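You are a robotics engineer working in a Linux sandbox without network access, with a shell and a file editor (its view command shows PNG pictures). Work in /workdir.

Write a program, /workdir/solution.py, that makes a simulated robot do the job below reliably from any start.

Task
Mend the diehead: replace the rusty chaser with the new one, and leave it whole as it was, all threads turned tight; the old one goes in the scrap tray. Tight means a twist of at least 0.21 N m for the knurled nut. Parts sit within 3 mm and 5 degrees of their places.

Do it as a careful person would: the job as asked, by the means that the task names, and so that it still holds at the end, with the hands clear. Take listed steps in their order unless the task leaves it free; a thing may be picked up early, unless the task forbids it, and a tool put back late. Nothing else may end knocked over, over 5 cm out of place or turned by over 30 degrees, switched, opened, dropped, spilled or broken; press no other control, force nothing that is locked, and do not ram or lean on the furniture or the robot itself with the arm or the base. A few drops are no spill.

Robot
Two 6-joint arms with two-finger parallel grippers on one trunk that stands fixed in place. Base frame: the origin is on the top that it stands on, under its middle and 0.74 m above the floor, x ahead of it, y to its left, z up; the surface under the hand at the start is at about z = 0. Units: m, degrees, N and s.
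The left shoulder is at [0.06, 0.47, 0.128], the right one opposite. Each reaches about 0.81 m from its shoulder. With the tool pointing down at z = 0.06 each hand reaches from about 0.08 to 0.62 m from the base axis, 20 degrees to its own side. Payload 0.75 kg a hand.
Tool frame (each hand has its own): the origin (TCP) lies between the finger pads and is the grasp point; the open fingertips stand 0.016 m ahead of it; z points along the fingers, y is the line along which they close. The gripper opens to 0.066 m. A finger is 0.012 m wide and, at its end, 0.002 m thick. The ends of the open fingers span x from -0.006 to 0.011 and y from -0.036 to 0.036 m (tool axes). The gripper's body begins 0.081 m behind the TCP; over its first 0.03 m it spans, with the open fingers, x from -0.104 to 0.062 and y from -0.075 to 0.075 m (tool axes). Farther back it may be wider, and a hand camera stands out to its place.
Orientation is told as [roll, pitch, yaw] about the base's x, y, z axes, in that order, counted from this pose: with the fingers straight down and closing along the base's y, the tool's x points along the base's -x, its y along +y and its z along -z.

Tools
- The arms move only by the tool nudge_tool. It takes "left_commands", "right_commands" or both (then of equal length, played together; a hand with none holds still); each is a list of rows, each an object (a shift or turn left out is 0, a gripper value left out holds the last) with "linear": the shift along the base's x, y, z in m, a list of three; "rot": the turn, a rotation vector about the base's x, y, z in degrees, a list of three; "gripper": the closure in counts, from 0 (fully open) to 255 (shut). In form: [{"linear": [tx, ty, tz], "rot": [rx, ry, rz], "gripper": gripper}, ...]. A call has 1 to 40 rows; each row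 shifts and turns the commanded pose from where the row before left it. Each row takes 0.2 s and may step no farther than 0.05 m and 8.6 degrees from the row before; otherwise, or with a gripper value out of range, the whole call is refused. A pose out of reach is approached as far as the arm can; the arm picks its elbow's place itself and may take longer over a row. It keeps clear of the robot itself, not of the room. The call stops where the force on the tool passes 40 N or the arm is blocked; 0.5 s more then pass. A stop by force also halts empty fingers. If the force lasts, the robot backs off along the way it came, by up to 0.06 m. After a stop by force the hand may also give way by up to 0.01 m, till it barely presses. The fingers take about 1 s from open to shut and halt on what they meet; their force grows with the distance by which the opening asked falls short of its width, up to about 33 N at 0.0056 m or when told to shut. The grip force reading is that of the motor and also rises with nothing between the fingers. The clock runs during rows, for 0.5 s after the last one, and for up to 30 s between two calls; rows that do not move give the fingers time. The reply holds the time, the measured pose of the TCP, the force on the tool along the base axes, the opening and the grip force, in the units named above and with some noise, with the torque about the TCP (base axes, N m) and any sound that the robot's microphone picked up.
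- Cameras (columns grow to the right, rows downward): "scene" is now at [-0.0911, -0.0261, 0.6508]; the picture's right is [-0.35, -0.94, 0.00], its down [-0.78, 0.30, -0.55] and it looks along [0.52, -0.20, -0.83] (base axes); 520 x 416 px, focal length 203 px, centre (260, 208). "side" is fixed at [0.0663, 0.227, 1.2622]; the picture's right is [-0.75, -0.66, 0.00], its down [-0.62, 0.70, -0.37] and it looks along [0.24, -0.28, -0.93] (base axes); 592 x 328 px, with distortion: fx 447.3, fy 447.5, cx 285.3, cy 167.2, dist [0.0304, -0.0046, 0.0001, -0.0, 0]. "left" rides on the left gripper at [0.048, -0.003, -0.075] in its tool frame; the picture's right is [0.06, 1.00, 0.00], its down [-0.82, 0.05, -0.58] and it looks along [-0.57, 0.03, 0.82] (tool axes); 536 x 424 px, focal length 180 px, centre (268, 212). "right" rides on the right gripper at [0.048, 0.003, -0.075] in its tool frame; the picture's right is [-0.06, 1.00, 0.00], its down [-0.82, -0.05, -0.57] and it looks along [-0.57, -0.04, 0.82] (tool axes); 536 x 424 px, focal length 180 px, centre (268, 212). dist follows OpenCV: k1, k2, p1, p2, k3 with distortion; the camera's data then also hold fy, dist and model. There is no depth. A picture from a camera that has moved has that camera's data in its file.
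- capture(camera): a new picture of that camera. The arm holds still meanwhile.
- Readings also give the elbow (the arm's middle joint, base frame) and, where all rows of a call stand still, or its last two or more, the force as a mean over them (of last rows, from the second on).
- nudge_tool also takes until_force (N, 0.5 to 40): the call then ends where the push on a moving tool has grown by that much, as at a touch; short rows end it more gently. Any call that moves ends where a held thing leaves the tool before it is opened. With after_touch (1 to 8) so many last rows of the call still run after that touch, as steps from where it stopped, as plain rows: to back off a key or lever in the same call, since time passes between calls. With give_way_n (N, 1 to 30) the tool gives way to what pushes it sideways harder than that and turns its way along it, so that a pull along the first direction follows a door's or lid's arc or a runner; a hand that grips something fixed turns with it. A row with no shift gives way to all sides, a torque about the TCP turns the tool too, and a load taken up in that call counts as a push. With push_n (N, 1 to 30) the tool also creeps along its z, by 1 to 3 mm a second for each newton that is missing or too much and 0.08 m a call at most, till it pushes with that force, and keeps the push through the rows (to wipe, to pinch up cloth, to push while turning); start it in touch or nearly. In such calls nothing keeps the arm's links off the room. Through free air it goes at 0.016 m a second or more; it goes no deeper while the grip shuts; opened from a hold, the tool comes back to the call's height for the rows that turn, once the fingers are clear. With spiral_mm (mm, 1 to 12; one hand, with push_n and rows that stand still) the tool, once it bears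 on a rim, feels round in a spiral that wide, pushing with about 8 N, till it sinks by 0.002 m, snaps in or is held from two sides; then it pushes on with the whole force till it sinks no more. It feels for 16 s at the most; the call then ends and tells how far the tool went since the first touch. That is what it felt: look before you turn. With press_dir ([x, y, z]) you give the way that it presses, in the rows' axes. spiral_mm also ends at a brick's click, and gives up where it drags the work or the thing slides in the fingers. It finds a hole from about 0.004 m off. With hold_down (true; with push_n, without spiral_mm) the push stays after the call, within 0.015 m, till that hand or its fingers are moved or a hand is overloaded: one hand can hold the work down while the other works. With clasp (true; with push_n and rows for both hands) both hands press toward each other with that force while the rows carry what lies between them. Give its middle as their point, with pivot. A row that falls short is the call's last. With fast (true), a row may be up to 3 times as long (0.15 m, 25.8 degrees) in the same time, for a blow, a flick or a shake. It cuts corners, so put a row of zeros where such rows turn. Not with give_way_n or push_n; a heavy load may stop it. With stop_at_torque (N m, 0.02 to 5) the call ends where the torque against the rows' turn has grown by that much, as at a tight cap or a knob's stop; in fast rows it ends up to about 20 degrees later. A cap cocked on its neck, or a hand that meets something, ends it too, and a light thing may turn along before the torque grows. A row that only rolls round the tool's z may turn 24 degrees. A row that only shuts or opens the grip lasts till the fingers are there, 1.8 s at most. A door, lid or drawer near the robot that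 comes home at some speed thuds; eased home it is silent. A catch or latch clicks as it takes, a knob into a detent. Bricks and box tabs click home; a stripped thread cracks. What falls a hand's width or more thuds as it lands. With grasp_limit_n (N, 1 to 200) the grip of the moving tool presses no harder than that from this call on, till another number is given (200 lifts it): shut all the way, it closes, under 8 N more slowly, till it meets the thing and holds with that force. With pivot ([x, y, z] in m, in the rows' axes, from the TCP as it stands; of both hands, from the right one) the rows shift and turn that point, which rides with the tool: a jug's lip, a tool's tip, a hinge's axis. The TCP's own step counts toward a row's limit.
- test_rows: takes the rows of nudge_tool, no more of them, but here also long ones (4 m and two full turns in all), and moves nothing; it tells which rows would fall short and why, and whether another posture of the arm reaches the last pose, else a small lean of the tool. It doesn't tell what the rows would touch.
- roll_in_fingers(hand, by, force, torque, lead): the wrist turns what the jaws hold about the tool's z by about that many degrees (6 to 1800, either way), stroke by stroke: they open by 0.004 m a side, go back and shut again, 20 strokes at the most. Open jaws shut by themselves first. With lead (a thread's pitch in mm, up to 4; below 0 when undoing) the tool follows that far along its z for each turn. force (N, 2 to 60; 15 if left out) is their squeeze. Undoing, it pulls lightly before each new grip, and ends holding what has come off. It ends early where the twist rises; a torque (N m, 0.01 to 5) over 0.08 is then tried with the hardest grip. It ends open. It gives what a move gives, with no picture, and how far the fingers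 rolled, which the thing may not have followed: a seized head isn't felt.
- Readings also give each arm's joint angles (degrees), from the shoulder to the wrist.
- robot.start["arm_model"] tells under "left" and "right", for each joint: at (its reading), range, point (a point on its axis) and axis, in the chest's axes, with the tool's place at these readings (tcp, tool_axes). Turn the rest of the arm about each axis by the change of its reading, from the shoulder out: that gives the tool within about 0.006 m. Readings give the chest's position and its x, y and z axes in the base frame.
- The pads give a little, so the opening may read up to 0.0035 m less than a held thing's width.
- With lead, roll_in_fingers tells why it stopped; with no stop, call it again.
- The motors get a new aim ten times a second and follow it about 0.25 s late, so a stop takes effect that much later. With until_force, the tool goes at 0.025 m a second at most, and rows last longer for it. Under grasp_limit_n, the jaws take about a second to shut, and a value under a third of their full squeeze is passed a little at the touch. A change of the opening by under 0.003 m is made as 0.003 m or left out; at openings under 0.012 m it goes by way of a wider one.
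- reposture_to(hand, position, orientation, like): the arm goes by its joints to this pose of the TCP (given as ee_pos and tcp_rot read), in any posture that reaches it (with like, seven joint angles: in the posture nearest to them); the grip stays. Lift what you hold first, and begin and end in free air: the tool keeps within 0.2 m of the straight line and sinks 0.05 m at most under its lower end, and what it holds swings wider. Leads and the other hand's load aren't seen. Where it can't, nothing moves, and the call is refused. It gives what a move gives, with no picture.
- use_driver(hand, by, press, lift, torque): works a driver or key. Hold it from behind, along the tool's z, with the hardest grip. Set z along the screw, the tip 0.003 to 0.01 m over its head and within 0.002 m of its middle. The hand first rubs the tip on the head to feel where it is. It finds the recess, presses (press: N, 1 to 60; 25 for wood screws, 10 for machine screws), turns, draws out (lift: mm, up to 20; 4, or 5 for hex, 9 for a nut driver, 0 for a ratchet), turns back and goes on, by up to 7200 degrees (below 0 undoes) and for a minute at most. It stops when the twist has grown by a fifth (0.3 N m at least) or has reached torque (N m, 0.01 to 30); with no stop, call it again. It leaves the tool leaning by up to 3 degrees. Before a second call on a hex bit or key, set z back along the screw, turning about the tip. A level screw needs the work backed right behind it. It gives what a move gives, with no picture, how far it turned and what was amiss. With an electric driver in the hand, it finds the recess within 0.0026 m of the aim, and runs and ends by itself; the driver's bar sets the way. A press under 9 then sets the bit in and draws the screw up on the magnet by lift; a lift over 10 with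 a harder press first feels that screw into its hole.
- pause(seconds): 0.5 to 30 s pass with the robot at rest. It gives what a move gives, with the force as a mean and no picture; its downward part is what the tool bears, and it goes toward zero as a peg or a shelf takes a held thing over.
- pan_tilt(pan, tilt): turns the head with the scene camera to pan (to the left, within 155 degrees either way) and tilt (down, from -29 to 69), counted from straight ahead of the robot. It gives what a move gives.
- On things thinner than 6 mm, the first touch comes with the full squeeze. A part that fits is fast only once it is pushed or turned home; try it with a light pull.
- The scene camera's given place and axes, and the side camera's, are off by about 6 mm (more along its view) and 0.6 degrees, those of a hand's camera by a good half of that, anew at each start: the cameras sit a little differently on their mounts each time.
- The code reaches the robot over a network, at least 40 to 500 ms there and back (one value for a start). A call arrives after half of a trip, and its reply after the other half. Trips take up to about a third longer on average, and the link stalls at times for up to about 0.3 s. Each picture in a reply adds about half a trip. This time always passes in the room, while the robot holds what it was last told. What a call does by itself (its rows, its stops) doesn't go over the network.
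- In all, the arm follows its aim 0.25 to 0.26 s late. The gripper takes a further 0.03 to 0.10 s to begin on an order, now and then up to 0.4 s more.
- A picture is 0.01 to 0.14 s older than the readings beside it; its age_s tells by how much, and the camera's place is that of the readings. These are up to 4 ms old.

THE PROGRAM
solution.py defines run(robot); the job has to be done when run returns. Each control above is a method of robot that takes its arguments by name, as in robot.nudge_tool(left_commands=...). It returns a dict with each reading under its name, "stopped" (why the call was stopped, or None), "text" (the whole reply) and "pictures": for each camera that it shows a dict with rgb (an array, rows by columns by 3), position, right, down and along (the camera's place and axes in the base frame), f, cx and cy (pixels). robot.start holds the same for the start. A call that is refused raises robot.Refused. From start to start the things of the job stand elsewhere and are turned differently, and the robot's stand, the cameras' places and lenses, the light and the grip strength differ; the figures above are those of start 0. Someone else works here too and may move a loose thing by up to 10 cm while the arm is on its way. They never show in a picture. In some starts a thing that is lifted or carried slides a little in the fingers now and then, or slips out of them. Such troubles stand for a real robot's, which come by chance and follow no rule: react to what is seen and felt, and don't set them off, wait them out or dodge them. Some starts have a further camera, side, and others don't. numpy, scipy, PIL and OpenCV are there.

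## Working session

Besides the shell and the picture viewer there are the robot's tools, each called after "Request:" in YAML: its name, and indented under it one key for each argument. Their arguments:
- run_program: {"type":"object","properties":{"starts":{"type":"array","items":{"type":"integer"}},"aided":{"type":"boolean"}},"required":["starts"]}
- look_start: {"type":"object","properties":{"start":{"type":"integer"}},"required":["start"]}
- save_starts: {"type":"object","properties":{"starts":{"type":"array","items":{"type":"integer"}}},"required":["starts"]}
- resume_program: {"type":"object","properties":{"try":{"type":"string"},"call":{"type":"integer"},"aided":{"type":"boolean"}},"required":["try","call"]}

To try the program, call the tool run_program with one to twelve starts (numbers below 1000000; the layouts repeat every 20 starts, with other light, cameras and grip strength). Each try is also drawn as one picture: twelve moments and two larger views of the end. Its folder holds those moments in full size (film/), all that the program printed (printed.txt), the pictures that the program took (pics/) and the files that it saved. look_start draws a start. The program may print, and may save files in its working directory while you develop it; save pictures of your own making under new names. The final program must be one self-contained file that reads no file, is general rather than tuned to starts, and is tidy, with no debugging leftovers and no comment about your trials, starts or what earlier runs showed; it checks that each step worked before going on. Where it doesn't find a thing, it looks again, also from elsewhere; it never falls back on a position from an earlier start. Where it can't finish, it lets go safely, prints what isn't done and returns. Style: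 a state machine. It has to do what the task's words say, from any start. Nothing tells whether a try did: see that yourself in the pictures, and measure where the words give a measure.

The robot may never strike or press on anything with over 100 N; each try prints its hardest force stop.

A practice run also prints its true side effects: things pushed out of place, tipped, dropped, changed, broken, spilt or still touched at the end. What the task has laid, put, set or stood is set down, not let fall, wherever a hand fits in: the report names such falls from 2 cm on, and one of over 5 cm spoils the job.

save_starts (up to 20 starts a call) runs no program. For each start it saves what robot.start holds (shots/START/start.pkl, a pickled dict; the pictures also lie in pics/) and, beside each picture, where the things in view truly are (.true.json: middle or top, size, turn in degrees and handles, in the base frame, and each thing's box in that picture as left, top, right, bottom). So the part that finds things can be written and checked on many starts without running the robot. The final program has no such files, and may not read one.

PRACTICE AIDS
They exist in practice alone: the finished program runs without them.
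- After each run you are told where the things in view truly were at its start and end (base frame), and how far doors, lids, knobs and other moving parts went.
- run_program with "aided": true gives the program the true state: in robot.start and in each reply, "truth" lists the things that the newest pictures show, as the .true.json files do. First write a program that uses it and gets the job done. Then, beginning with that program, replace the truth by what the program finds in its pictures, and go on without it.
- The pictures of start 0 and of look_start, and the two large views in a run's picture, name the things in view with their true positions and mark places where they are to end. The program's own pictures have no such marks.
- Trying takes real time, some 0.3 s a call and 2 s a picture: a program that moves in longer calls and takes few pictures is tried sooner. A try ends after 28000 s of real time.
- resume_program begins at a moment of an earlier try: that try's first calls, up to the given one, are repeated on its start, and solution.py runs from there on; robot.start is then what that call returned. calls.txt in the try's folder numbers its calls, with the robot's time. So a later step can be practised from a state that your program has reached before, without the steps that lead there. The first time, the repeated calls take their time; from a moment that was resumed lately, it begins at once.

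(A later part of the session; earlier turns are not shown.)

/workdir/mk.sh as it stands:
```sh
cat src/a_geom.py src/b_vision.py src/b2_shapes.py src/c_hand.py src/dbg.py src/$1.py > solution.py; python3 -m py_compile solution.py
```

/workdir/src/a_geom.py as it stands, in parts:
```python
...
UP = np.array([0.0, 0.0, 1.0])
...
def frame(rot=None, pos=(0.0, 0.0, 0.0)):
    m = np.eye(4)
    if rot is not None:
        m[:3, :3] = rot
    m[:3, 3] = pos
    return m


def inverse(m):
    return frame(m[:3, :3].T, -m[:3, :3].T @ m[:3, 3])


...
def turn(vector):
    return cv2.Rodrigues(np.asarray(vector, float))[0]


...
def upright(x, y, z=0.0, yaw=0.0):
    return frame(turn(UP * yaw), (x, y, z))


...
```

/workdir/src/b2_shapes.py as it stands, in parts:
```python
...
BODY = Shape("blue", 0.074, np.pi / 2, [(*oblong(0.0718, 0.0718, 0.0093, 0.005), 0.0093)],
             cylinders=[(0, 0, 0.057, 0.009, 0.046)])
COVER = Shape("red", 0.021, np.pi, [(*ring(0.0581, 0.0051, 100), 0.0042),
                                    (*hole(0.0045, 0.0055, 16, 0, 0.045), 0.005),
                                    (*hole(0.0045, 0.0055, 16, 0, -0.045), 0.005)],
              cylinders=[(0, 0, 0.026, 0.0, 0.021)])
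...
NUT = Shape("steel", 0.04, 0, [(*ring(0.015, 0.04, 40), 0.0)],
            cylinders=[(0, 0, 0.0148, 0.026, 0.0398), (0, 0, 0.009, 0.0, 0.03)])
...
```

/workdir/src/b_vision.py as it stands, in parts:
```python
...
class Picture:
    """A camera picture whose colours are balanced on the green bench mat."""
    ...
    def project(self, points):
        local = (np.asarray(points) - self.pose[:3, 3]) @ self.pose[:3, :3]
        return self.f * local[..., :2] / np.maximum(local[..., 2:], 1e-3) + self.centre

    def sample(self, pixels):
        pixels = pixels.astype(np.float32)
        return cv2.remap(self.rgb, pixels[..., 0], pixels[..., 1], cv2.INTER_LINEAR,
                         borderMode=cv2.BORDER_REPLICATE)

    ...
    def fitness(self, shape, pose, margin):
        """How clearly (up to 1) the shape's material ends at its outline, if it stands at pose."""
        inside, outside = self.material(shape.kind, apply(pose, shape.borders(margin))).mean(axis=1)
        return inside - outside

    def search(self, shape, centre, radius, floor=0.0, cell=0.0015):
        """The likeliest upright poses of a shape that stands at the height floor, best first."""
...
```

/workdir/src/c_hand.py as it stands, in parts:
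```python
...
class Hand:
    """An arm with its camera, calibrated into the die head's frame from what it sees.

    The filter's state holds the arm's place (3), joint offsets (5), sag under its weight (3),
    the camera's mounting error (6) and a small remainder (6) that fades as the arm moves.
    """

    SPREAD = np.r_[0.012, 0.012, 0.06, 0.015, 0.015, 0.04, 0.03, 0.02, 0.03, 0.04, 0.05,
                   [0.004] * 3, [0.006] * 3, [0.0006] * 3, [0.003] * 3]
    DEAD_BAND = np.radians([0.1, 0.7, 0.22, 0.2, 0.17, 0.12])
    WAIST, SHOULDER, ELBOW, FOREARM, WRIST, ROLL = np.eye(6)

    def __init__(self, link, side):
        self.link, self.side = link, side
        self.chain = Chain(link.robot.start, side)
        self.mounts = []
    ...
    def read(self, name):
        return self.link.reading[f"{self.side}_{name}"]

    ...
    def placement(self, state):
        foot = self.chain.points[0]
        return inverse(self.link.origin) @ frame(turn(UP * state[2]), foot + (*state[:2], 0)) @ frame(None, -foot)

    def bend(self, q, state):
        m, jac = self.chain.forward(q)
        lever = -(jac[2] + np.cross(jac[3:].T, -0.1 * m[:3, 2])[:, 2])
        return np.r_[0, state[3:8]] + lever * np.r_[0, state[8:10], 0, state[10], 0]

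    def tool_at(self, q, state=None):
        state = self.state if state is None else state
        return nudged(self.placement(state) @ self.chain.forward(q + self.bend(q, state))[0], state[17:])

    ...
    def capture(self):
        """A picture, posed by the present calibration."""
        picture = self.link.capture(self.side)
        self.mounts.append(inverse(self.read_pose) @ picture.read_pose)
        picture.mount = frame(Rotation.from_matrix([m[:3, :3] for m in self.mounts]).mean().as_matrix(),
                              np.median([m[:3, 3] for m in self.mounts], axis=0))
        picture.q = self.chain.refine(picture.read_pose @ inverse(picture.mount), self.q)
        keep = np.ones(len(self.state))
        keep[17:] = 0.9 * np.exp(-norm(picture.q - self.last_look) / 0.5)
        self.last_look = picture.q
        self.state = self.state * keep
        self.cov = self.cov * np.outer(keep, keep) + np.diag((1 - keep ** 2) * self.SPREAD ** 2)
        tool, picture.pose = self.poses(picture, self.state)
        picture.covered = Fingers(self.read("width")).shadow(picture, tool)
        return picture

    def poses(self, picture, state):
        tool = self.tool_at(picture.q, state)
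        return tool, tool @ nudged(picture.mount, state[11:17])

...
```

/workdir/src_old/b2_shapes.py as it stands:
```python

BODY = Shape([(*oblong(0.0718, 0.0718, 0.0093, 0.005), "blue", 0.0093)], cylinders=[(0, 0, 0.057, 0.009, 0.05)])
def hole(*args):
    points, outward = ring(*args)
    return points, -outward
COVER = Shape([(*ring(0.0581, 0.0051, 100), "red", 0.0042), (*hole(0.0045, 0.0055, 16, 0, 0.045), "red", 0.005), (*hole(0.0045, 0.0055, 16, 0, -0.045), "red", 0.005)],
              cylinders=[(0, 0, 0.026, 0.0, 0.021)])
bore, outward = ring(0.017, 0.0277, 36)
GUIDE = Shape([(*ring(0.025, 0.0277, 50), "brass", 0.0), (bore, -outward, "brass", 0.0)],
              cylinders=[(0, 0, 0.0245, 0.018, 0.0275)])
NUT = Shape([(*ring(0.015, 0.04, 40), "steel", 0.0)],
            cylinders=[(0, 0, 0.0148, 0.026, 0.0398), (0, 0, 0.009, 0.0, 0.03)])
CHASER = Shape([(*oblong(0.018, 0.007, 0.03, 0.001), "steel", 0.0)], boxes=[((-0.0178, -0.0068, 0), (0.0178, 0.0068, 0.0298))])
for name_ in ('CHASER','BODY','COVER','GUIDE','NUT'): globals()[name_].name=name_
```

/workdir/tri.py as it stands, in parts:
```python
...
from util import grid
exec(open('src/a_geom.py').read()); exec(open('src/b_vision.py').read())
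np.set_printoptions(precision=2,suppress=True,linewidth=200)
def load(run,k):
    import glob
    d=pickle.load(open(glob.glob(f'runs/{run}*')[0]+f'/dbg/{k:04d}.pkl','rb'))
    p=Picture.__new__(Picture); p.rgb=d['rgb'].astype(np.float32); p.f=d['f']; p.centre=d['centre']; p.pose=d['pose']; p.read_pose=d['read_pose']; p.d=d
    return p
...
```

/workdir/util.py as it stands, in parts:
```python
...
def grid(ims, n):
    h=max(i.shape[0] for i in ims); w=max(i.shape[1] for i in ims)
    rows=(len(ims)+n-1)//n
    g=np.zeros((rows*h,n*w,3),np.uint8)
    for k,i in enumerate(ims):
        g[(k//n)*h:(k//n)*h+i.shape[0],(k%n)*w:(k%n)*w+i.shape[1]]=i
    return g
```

```bash
cd /workdir && cat src/e4.py; echo -------; cat src/e5.py; echo -------; cat src/e6.py; ls src_old
```

```text
def run(robot):
    link=Link(Spy(robot)); origin=np.eye(4); rng=np.random.default_rng(2)
    h=Hand(link,'left',origin); h.move(pointing_down(0.2,0.3,0.25))
    h=Hand(link,'right',origin); h.move(pointing_down(0.22,-0.05,0.2))
    G=pointing_down(0.22,0.02,0.12); h.move(G); h.move(G)
    h.drive([h.q],touching=True,lead=False)
    aim=h.aim.copy(); cmd=h.command(aim); out=[]
    def go(new,n,rnd):
        nonlocal cmd,aim
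        rows=[]
        for k in range(1,n+1):
            step=gap(h.command(aim+(new-aim)*k/n),cmd); shift,rot=np.round(step[:3],4),np.round(np.degrees(step[3:]),rnd)
            rows.append({"linear": shift.tolist(), "rot": rot.tolist()}); cmd=nudged(cmd,np.r_[shift,np.radians(rot)])
        aim=new.copy(); h.send(rows+[{"linear":[0,0,0]}]); out.append((aim.copy(),h.q))
    a0=aim.copy()
    for j,amp,st in ((0,0.5,0.05),(4,1.0,0.1),(2,1.2,0.12),(1,1.6,0.16)):
        for a in list(np.arange(1,11))+list(np.arange(9,-11,-1))+list(np.arange(-9,4))+[0]:
            new=a0.copy(); new[j]+=np.radians(a*st); go(new,1,1)
    pickle.dump(out,open('sysid.pkl','wb'))
-------
def run(robot):
    c=[t['centre'] for t in robot.start['truth'] if t['name']=='die head cover'][0]
    link=Link(Spy(robot)); origin=upright(c[0],c[1])
    H={s:Hand(link,s,origin) for s in('left','right')}
    body,cover,guide,nl,nr=parts=[Part(BODY,np.eye(4)),Part(COVER,upright(0,0,0.06)),Part(GUIDE,upright(0,0,0.063)),Part(NUT,upright(0,0.045,0.066)),Part(NUT,upright(0,-0.045,0.066))]
    H['left'].move(inverse(origin)@pointing_down(0.2,0.3,0.25))
    h=H['right']; say(h.chain.roll_sense,H['left'].chain.roll_sense)
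    h.move(pointing_down(-0.02,-0.02,0.19)); h.look(parts,24)
    h.move(pointing_down(0,-0.045,0.15,0.8)); h.look(parts,10)
    def hold(p):
        p.pose=inverse(h.pose)@p.pose; p.held=True; p.spread=np.array([.001,.001,.001,.02,.02,1e-6])
    def park(p,x,y,Y):
        z=p.pose[2,3]
        P=pointing_down(x,y,0.15,Y); h.move(P)
        P=pointing_down(x,y,z+0.012,Y); h.move(P); h.settle(P,tolerance=0.002); h.look(parts)
        h.move(raised(P,-0.014),step=0.003); h.look(parts)
        p.pose=h.pose@p.pose; p.held=False
        h.jaws(0.066); h.move(raised(P,0.04)); h.look(parts);  truth(origin,('nut','cover','guide'))
        h.move(raised(P,0.1)); parts.remove(p)
    Y=np.pi/2
    G=pointing_down(0,0,0.128,Y)
    h.move(G); h.look(parts); h.settle(G)
    G=pointing_down(0,0,0.0985,Y)
    h.move(G,step=0.006); h.settle(G)
    h.jaws(0,grasp_limit_n=20); hold(guide)
    h.move(raised(G,0.05),step=0.006)
    park(guide,-0.17,-0.08,Y)
    for nut,y,spot in((nr,-0.045,(-0.13,-0.15)),(nl,0.045,(-0.2,-0.15))):
        Y=-1.6
        G=pointing_down(0,y,0.135,Y)
        h.move(G); h.look(parts); h.settle(G,tolerance=0.001)
        for k in range(9):
            G=pointing_down(0,y,nut.pose[2,3]+0.036,Y)
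            h.move(G,step=0.008,grip=0.05); h.settle(G,tolerance=0.0008)
            h.jaws(0,grasp_limit_n=200)
            h.spin(-4.8); say('  drift',(gap(h.pose,G)[:3]*1000).round(1),np.degrees(h.pose[:2,2]).round(1))
            if k==8: break
            h.jaws(0.05)
            h.spin(4.8); say('  back',(gap(h.pose,G)[:3]*1000).round(1),np.degrees(h.pose[:2,2]).round(1))
            nut.spread=np.array([1e-6,1e-6,.003,1e-6,1e-6,1e-6]); h.look(parts)
        hold(nut); h.look(parts); truth(origin,('nut',))
        G=h.pose
        for dz in (0.004,0.01,0.02,0.035):
            h.move(raised(G,dz),step=0.004); h.look(parts); truth(origin,('nut',))
        park(nut,*spot,0.5)
    for v in ((-0.03,-0.02,0.14,0),(0,-0.03,0.12,1.57),(0,0,0.13,-1.57)):
        h.move(pointing_down(*v)); h.look(parts)
    Y=np.pi/2
    G=pointing_down(0,0,0.115,Y); h.move(G); h.settle(G); 
    G=pointing_down(0,0,0.0845,Y); h.move(G,step=0.006); h.settle(G); h.look(parts)
    h.jaws(0); hold(cover); h.look(parts)
    for dz in (0.005,0.015,0.03,0.05):
        h.move(raised(G,dz),step=0.004); h.look(parts); truth(origin,('cover',))
    park(cover,-0.2,0.03,Y)
    checkpoint((link,H,parts,guide,cover,nl,nr))
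    G=pointing_down(-0.024,0.024,0.1,-0.785); h.move(G); h.look(parts); h.settle(G)
    G=pointing_down(-0.024,0.024,0.065,-0.785); h.move(G,step=0.006,grip=0.035); h.settle(G); h.look(parts)
    h.jaws(0); h.look(parts)
    for dz in (0.005,0.012,0.02,0.04):
        h.move(raised(G,dz),step=0.004); h.look(parts); truth(origin,('rusty',))
    h.move(pointing_down(0.048,-0.152,0.11,-0.785)); h.look(parts)
    h.move(pointing_down(0.048,-0.152,0.037,-0.785),step=0.01); h.look(parts);  truth(origin,('rusty',))
    h.jaws(0.035); h.move(pointing_down(0.048,-0.152,0.12,-0.785)); h.look(parts); truth(origin,('rusty',))
    for v in ((-0.024,0.024,0.1,-0.785),(-0.024,0.024,0.085,-0.785),(-0.005,0.005,0.1,-0.785),(-0.024,0.024,0.1,0.785),(-0.024,0.024,0.1,2.356),(-0.024,0.024,0.1,-2.356),(0,0.04,0.11,1.57),(0,-0.02,0.11,1.57),(0,-0.04,0.11,0),(-0.04,-0.04,0.11,0)):
        h.move(pointing_down(*v)); h.look(parts)
    checkpoint((link,H,parts,guide,cover,nl,nr))
    pickle.dump((robot.start,REC),open('rec.pkl','wb'))
-------
def run(robot):
    spy=Spy(robot)
    link,H,parts,guide,cover,nl,nr=restore(spy)
    h=H['right']; origin=h.origin
    def hold(p):
        p.pose=inverse(h.pose)@p.pose; p.held=True; p.spread=None
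    def at(p): return h.pose@p.pose
    def peck(p,seat,entry,off=(0,0),wig=True,press=0.008):
        tip=p.pose[:3,3]
        E=raised(seat,entry); E[:2,3]+=off
        qe=h.joints_for(E@inverse(p.pose),h.q)
        h.move(raised(E,0.012)@inverse(p.pose)); h.look(parts)
        G=h.tool_at(h.dipped(qe,tip,-0.004),h.state); h.move(G,step=0.004); h.settle(G,tip,lean=0.012)
        q=h.q; d=at(p)[2,3]-E[2,3]+press
        h.drive([h.dipped(q,tip,d*k/4) for k in (1,2,3,4)],touching=True,slacken=True,rest=2)
        def rep(s):
            e=gap(at(p),raised(seat,entry)); say('  **',s,(e[:3]*1000).round(1),np.degrees(e[3:]).round(1),h.read('contact_force')); return e[2]<-0.002
        if rep('dip'): return True
        if not wig: return False
        for r in (0.0015,0.003):
            h.wiggle(tip,r)
            if rep('wiggle'): return True
        return False
    def home(p,seat,press=0.005):
        h.move(raised(seat,-press)@inverse(p.pose),step=0.003,touching=True,rest=2)
        e=gap(at(p),seat); say('  ** home',(e[:3]*1000).round(1),np.degrees(e[3:]).round(1),h.read('contact_force'))
    nut=nr; S=upright(0,-0.045,0.066)
    h.move(raised(S,0.03)@inverse(nut.pose))
    ok=peck(nut,S,0.008,wig=False,press=0.004); h.look(parts); truth(origin,('nut',))
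    Y=yaw_of(h.pose); nut.pose=raised(S,0.0075); nut.held=False
    for k in range(12):
        q0=h.q[5]
        r=h.spin(4.8,stop_at_torque=0.15,rest=3); say('  ** spun',np.degrees(h.q[5]-q0).round(1),h.read('moment'),(h.pose[:3,3]*1000).round(1),np.degrees(h.pose[:2,2]).round(1))
        if r['stopped']: break
        h.jaws(0.045); h.spin(-4.8); say('  back',(h.pose[:3,3]*1000).round(1),np.degrees(h.pose[:2,2]).round(1))
        nut.spread=np.array([1e-6,1e-6,.003,1e-6,1e-6,1e-6]); h.look(parts); truth(origin,('nut',))
        G=pointing_down(0,-0.045,nut.pose[2,3]+0.036,Y); h.settle(G,tolerance=0.001); h.jaws(0)
    h.look(parts); truth(origin,('nut',))
    h.jaws(0.045); G=pointing_down(0,-0.045,0.102,1.57); h.move(G); h.settle(G,tolerance=0.001); h.jaws(0)
    checkpoint((link,H,parts,guide,cover,nl,nr))
    q0=h.q[5]; a0=h.aim[5]
    for k in list(range(1,16)):
        h.send([{"rot":list(np.round(h.read_pose[:3,2]*3,1))}]+[{"linear":[0,0,0]}]*3)
        say('  ** step',k*3,np.degrees(h.q[5]-q0).round(1),h.read('moment')); h.link.capture('right'); truth(origin,('nut',))
        if h.read('moment')[2]>0.62: break
    h.jaws(0.045); h.jaws(0); q0=h.q[5]
    for k in list(range(1,16)):
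        h.send([{"rot":list(np.round(h.read_pose[:3,2]*-3,1))}]+[{"linear":[0,0,0]}]*3)
        say('  ** step',-k*3,np.degrees(h.q[5]-q0).round(1),h.read('moment')); h.link.capture('right'); truth(origin,('nut',))
a_geom.py
b2_shapes.py
b_vision.py
base0.py
c_hand.py
dbg.py
e1.py
e2.py
e3.py
e4.py
e5.py
e6.py
```

View /workdir/start0/pics/000_scene.png

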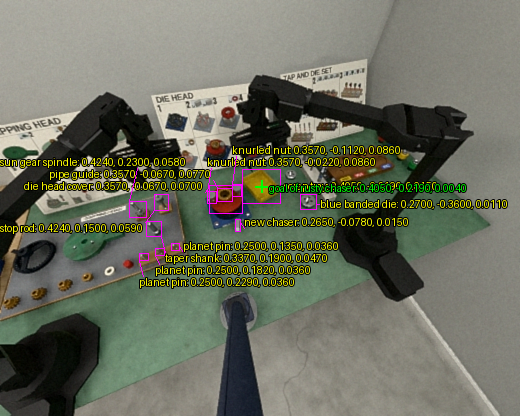

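```bash
cd /workdir && python3 - <<'E'
import json
d=json.load(open('shots/0/pics/000_scene.true.json')) if False else None
import glob
print(glob.glob('shots/0/*')); print(glob.glob('shots/0/pics/*'))
for f in glob.glob('shots/0/**/*scene*.true.json',recursive=True):
    d=json.load(open(f))
    for t in (d if isinstance(d,list) else d.get('things',d)): print(t)
E
cat show.py raw.py lg.sh util.py
```

```text
['shots/0/start.pkl', 'shots/0/pics']
['shots/0/pics/000_scene.png', 'shots/0/pics/000_left.json', 'shots/0/pics/000_left.png', 'shots/0/pics/000_side.true.json', 'shots/0/pics/000_scene.json', 'shots/0/pics/000_scene.true.json', 'shots/0/pics/000_right.true.json', 'shots/0/pics/000_right.png', 'shots/0/pics/000_left.true.json', 'shots/0/pics/000_side.json', 'shots/0/pics/000_right.json', 'shots/0/pics/000_side.png']
{'name': 'chaser', 'centre': [0.381, -0.091, 0.045], 'size': [0.036, 0.014, 0.03], 'yaw': -45.0, 'tilt': 0, 'foot_top_z': [0.03, 0.06]}
{'name': 'chaser', 'centre': [0.381, -0.043, 0.045], 'size': [0.036, 0.014, 0.03], 'yaw': 45.0, 'tilt': 0, 'foot_top_z': [0.03, 0.06]}
{'name': 'new chaser', 'centre': [0.265, -0.078, 0.015], 'size': [0.036, 0.014, 0.03], 'yaw': -21.0, 'tilt': 0, 'foot_top_z': [0.0, 0.03], 'box': [235, 219, 240, 231]}
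{'name': 'die head cover', 'centre': [0.357, -0.067, 0.07], 'size': [0.115, 0.116, 0.021], 'yaw': -90.0, 'tilt': 0, 'foot_top_z': [0.06, 0.081], 'box': [209, 185, 242, 213]}
{'name': 'pipe guide', 'centre': [0.357, -0.067, 0.077], 'size': [0.05, 0.05, 0.028], 'yaw': -90.0, 'tilt': 0, 'foot_top_z': [0.063, 0.091], 'box': [217, 188, 232, 201]}
{'name': 'knurled nut', 'centre': [0.357, -0.022, 0.086], 'size': [0.029, 0.029, 0.04], 'yaw': -90.0, 'tilt': 0, 'foot_top_z': [0.066, 0.106], 'box': [207, 191, 216, 203]}
{'name': 'knurled nut', 'centre': [0.357, -0.112, 0.086], 'size': [0.029, 0.029, 0.04], 'yaw': -90.0, 'tilt': 0, 'foot_top_z': [0.066, 0.106], 'box': [232, 184, 241, 196]}
{'name': 'scrap tray', 'top': [0.405, -0.219, 0.004], 'size': [0.124, 0.094], 'yaw': 15.0}
{'name': 'stop rod', 'centre': [0.424, 0.15, 0.059], 'size': [0.026, 0.026, 0.086], 'yaw': -90.0, 'tilt': 0, 'foot_top_z': [0.016, 0.102], 'box': [154, 194, 168, 210]}
{'name': 'taper shank', 'centre': [0.337, 0.19, 0.047], 'size': [0.024, 0.024, 0.072], 'yaw': -90.0, 'tilt': 0, 'foot_top_z': [0.011, 0.083], 'box': [146, 221, 161, 236]}
{'name': 'planet pin', 'centre': [0.25, 0.135, 0.036], 'size': [0.016, 0.016, 0.044], 'yaw': -90.0, 'tilt': 0, 'foot_top_z': [0.014, 0.058], 'box': [171, 243, 179, 250]}
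{'name': 'planet pin', 'centre': [0.25, 0.182, 0.036], 'size': [0.016, 0.016, 0.044], 'yaw': -90.0, 'tilt': 0, 'foot_top_z': [0.014, 0.058], 'box': [155, 248, 164, 255]}
{'name': 'sun gear spindle', 'centre': [0.424, 0.23, 0.058], 'size': [0.034, 0.034, 0.088], 'yaw': -90.0, 'tilt': 0, 'foot_top_z': [0.014, 0.102], 'box': [129, 201, 146, 217]}
{'name': 'scrap tray', 'centre': [0.405, -0.219, 0.015], 'size': [0.13, 0.1, 0.03], 'yaw': 15.0, 'tilt': 0, 'foot_top_z': [0.0, 0.03], 'box': [242, 169, 280, 203]}
{'name': 'planet pin', 'centre': [0.25, 0.229, 0.036], 'size': [0.016, 0.016, 0.044], 'yaw': -90.0, 'tilt': 0, 'foot_top_z': [0.014, 0.058], 'box': [139, 253, 148, 260]}
{'name': 'blue banded die', 'centre': [0.27, -0.36, 0.011], 'size': [0.055, 0.055, 0.022], 'yaw': -90.0, 'tilt': 0, 'foot_top_z': [0.0, 0.022], 'box': [300, 194, 316, 209]}
import sys,glob
from util import *
# show.py run n1,n2.. [cols] [x0,y0,x1,y1] [scale]
run=glob.glob(f'runs/{sys.argv[1]}')[0]
fs=sorted(glob.glob(run+'/dbg/*.jpg'))
a=sys.argv[2]
if '-' in a:
    lo,hi=map(int,a.split('-')); fs=[f for f in fs if lo<=int(f[-8:-4])<=hi]
else: fs=[f'{run}/dbg/{int(k):04d}.jpg' for k in a.split(',')]
cols=int(sys.argv[3]) if len(sys.argv)>3 else 3
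box=[2*int(v) for v in sys.argv[4].split(',')] if len(sys.argv)>4 else [268,0,804,560]
sc=float(sys.argv[5]) if len(sys.argv)>5 else 1
ims=[]
for f in fs:
    im=cv2.imread(f)[box[1]:box[3],box[0]:box[2]].copy()
    if sc!=1: im=cv2.resize(im,None,fx=sc,fy=sc,interpolation=cv2.INTER_AREA if sc<1 else cv2.INTER_CUBIC)
    cv2.putText(im,f[-8:-4],(4,16),0,0.6,(0,255,255),2); ims.append(im)
cv2.imwrite('v/a.png',grid(ims,cols))
import sys,glob,pickle
from util import *
# raw.py run n1,n2.. cols x0,y0,x1,y1 scale : balanced pictures without overlay
run=glob.glob(f'runs/{sys.argv[1]}')[0]
box=[int(v) for v in sys.argv[4].split(',')]; sc=float(sys.argv[5]); ims=[]
for k in sys.argv[2].split(','):
    d=pickle.load(open(f'{run}/dbg/{int(k):04d}.pkl','rb'))
    im=cv2.resize(d['rgb'][box[1]:box[3],box[0]:box[2],::-1],None,fx=sc,fy=sc,interpolation=cv2.INTER_CUBIC)
    cv2.putText(im,k,(4,16),0,0.6,(0,255,255),2); ims.append(im)
cv2.imwrite('v/a.png',grid(ims,int(sys.argv[3])))
# lg.sh [run]: the log of a run without the plain moves
R=${1:-$(ls -d runs/* | tail -1)}
grep -v '^  \[[0-9]*\] nudge' $R/dbg.txt | cut -c1-${W:-170}
import cv2, numpy as np
def crop(f, box, s, out):
    im=cv2.imread(f); x0,y0,x1,y1=box
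    cv2.imwrite(out, cv2.resize(im[y0:y1,x0:x1],None,fx=s,fy=s,interpolation=cv2.INTER_CUBIC))
def grid(ims, n):
    h=max(i.shape[0] for i in ims); w=max(i.shape[1] for i in ims)
    rows=(len(ims)+n-1)//n
    g=np.zeros((rows*h,n*w,3),np.uint8)
    for k,i in enumerate(ims):
        g[(k//n)*h:(k//n)*h+i.shape[0],(k%n)*w:(k%n)*w+i.shape[1]]=i
    return g
```

```bash
cd /workdir && python3 - <<'E'
import pickle, numpy as np, cv2, json
from util import *
exec(open('src/a_geom.py').read()+open('src/b_vision.py').read()+open('src/b2_shapes.py').read())
ims=[]
for s in range(20):
    st=pickle.load(open(f'shots/{s}/start.pkl','rb'))
    p=Picture(st['pictures']['scene'])
    xs=np.arange(0.62,-0.02,-0.002); ys=np.arange(0.4,-0.4,-0.002)
    X,Y=np.meshgrid(xs,ys,indexing='ij')
    im=p.sample(p.project(np.dstack([X,Y,0*X])))
    im=np.clip(im[:,:,::-1],0,255).astype(np.uint8).copy()
    cv2.putText(im,str(s),(4,16),0,0.6,(0,255,255),2)
    ims.append(im)
    T=json.load(open(f'shots/{s}/pics/000_scene.true.json')) if s==0 else None
    import glob
    f=glob.glob(f'shots/{s}/pics/*scene.true.json')[0]
    T=json.load(open(f))
    T=T if isinstance(T,list) else T['things']
    d={t['name']:t for t in T if 'centre' in t}
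    g=lambda n:(d[n]['centre'][:2],d[n]['yaw']) if n in d else None
    print(s,g('die head cover'),'new',g('new chaser'),'tray',g('scrap tray'))
cv2.imwrite('v/a.png',grid(ims,5))
E
```

```text
0 ([0.357, -0.067], -90.0) new ([0.265, -0.078], -21.0) tray ([0.405, -0.219], 15.0)
1 ([0.357, -0.017], -90.0) new ([0.414, 0.11], -137.0) tray ([0.269, -0.188], -77.0)
2 ([0.357, -0.017], -90.0) new ([0.212, 0.079], 116.0) tray ([0.393, -0.191], -98.0)
3 ([0.307, 0.083], -90.0) new ([0.17, 0.069], 163.0) tray ([0.371, -0.099], -98.0)
4 ([0.357, 0.033], -90.0) new ([0.47, 0.11], -10.0) tray ([0.226, -0.126], -65.0)
5 ([0.307, 0.033], -90.0) new ([0.202, 0.105], -168.0) tray ([0.318, -0.148], -92.0)
6 ([0.307, 0.033], -90.0) new ([0.344, -0.1], -173.0) tray ([0.214, -0.12], -107.0)
7 ([0.357, 0.033], -90.0) new ([0.253, 0.143], -32.0) tray ([0.229, -0.139], -81.0)
8 ([0.307, 0.033], -90.0) new ([0.335, 0.115], -10.0) tray ([0.365, -0.126], 15.0)
9 ([0.307, 0.033], -90.0) new ([0.366, 0.172], -129.0) tray ([0.3, -0.125], -88.0)
10 ([0.307, 0.033], -90.0) new ([0.424, 0.14], 45.0) tray ([0.329, -0.146], -96.0)
11 ([0.307, 0.033], -90.0) new ([0.189, 0.129], 34.0) tray ([0.361, -0.146], -89.0)
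12 ([0.357, -0.017], -90.0) new ([0.219, 0.0], -55.0) tray ([0.407, -0.18], -82.0)
13 ([0.307, 0.033], -90.0) new ([0.383, 0.178], -167.0) tray ([0.354, -0.156], -90.0)
14 ([0.357, -0.017], -90.0) new ([0.337, 0.114], -21.0) tray ([0.318, -0.196], -98.0)
15 ([0.357, -0.067], -90.0) new ([0.267, -0.05], 50.0) tray ([0.393, -0.25], -81.0)
16 ([0.307, -0.017], -90.0) new ([0.195, 0.047], -88.0) tray ([0.188, -0.177], -68.0)
17 ([0.357, -0.017], -90.0) new ([0.481, -0.005], -18.0) tray ([0.439, -0.195], -81.0)
18 ([0.307, 0.083], -90.0) new ([0.304, 0.208], 115.0) tray ([0.302, -0.075], -91.0)
19 ([0.357, 0.133], -90.0) new ([0.311, 0.226], -124.0) tray None
```

View /workdir/v/a.png

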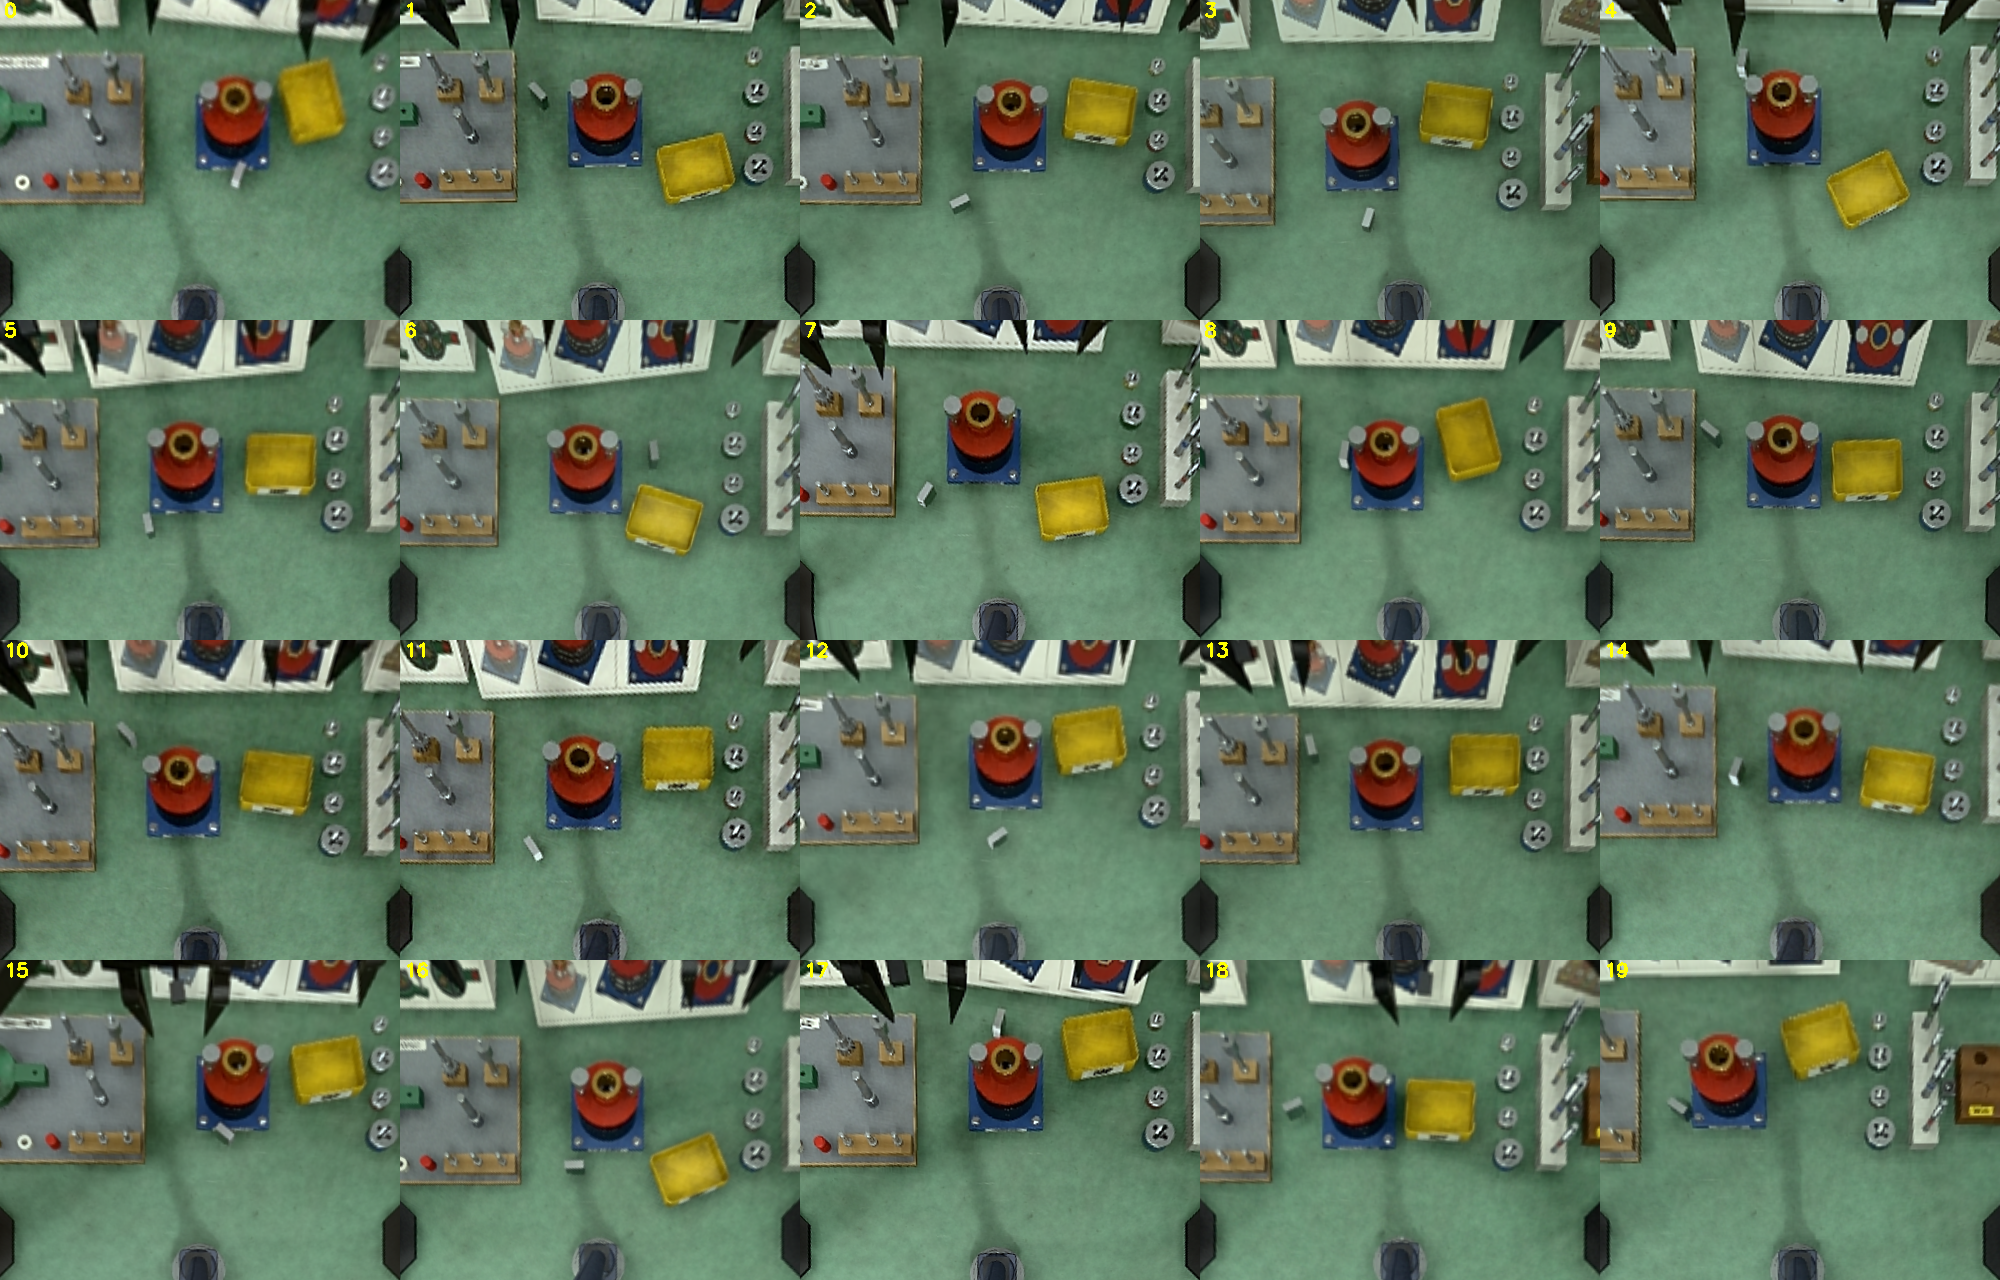

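```bash
cd /workdir && python3 - <<'E'
import re
s=open('src/c_hand.py').read()
s=s.replace('''    The filter's state holds the arm's place (3), joint offsets (5), sag under its weight (3),
    the camera's''','''    The filter's state holds the die head's place (3), joint offsets (6), the arm's sag (3),
    the camera's''')
s=s.replace("SPREAD = np.r_[0.012, 0.012, 0.06, 0.015,","SPREAD = np.r_[0.012, 0.012, 0.05, 0.02, 0.015,")
s=s.replace('''        foot = self.chain.points[0]
        return inverse(self.link.origin) @ frame(turn(UP * state[2]), foot + (*state[:2], 0)) @ frame(None, -foot)
''','''        return upright(state[0], state[1], 0, state[2]) @ inverse(self.link.origin)
''')
s=s.replace("np.r_[0, state[3:8]] + lever * np.r_[0, state[8:10], 0, state[10], 0]","state[3:9] + lever * np.r_[0, state[9:11], 0, state[11], 0]")
s=s.replace("state[17:]","state[18:]").replace("keep[17:]","keep[18:]").replace("state[11:17]","state[12:18]")
open('src/c_hand.py','w').write(s)
E
cat > t8.py <<'E'
import pickle, numpy as np, cv2, json, glob, time
from util import *
exec(open('src/a_geom.py').read()+open('src/b_vision.py').read()+open('src/b2_shapes.py').read())
np.set_printoptions(precision=3,suppress=True)
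for s in range(20):
    st=pickle.load(open(f'shots/{s}/start.pkl','rb'))
    p=Picture(st['pictures']['scene'])
    T=json.load(open(glob.glob(f'shots/{s}/pics/*scene.true.json')[0])); T=T if isinstance(T,list) else T['things']
    d={t['name']:t for t in T if 'centre' in t}
    c=np.array(d['die head cover']['centre'])
    t0=time.time(); R=p.search(COVER,(0.3,0),0.3,0.06,0.003); t1=time.time()
    out=[]
    for r in R:
        x,y=r[:2,3]
        yaws=np.radians(np.arange(-90,90,1.))
        sc=[p.fitness(BODY,upright(x,y,0,a),0.005)+0.25*sum(p.fitness(NUT,upright(x,y,0,a)@upright(0,k*0.045,0.066),0.005) for k in(1,-1)) for a in yaws]
        out.append(((r[:2,3]-c[:2])*1000).round(0).tolist()+[round(p.fitness(COVER,r,0.006),2),round(np.degrees(yaws[np.argmax(sc)])),round(max(sc),2)])
    print(s,[k for k in st['pictures'] if 'dist' in st['pictures'][k]],d['die head cover']['foot_top_z'],'%.1fs'%(t1-t0),out)
E
python3 t8.py
```

```text
0 ['side'] [0.06, 0.081] 0.3s [[-7.0, 6.0, np.float32(0.61), 1, np.float32(1.02)]]
1 ['side'] [0.06, 0.081] 0.2s [[-1.0, 7.0, np.float32(0.66), 0, np.float32(1.12)]]
2 ['side'] [0.06, 0.081] 0.2s [[-13.0, -2.0, np.float32(0.65), -1, np.float32(1.02)]]
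3 ['side'] [0.06, 0.081] 0.2s [[1.0, -9.0, np.float32(0.64), 0, np.float32(0.97)]]
4 ['side'] [0.06, 0.081] 0.2s [[2.0, -4.0, np.float32(0.64), 0, np.float32(0.94)]]
5 ['side'] [0.06, 0.081] 0.2s [[-5.0, -7.0, np.float32(0.66), 0, np.float32(1.07)]]
6 ['side'] [0.06, 0.081] 0.2s [[-8.0, -7.0, np.float32(0.65), -1, np.float32(0.93)]]
7 ['side'] [0.06, 0.081] 0.2s [[5.0, -4.0, np.float32(0.67), 0, np.float32(1.09)]]
8 ['side'] [0.06, 0.081] 0.2s [[-2.0, -7.0, np.float32(0.63), 0, np.float32(0.95)]]
9 ['side'] [0.06, 0.081] 0.2s [[7.0, -1.0, np.float32(0.63), 2, np.float32(1.09)]]
10 ['side'] [0.06, 0.081] 0.2s [[-11.0, -1.0, np.float32(0.63), 0, np.float32(1.12)]]
11 ['side'] [0.06, 0.081] 0.2s [[4.0, -1.0, np.float32(0.69), 0, np.float32(1.09)]]
12 ['side'] [0.06, 0.081] 0.2s [[-10.0, 7.0, np.float32(0.63), 1, np.float32(0.93)]]
13 ['side'] [0.06, 0.081] 0.2s [[1.0, -7.0, np.float32(0.63), 0, np.float32(1.07)]]
14 ['side'] [0.06, 0.081] 0.2s [[5.0, 7.0, np.float32(0.63), 1, np.float32(1.09)]]
15 ['side'] [0.06, 0.081] 0.2s [[-10.0, 6.0, np.float32(0.65), 0, np.float32(0.98)]]
16 ['side'] [0.06, 0.081] 0.2s [[-2.0, 1.0, np.float32(0.64), 0, np.float32(1.03)]]
17 ['side'] [0.06, 0.081] 0.2s [[-7.0, 7.0, np.float32(0.67), 0, np.float32(1.17)]]
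18 ['side'] [0.06, 0.081] 0.2s [[1.0, -3.0, np.float32(0.62), -1, np.float32(0.89)]]
19 ['side'] [0.06, 0.081] 0.2s [[-4.0, 7.0, np.float32(0.67), 0, np.float32(1.01)]]
```

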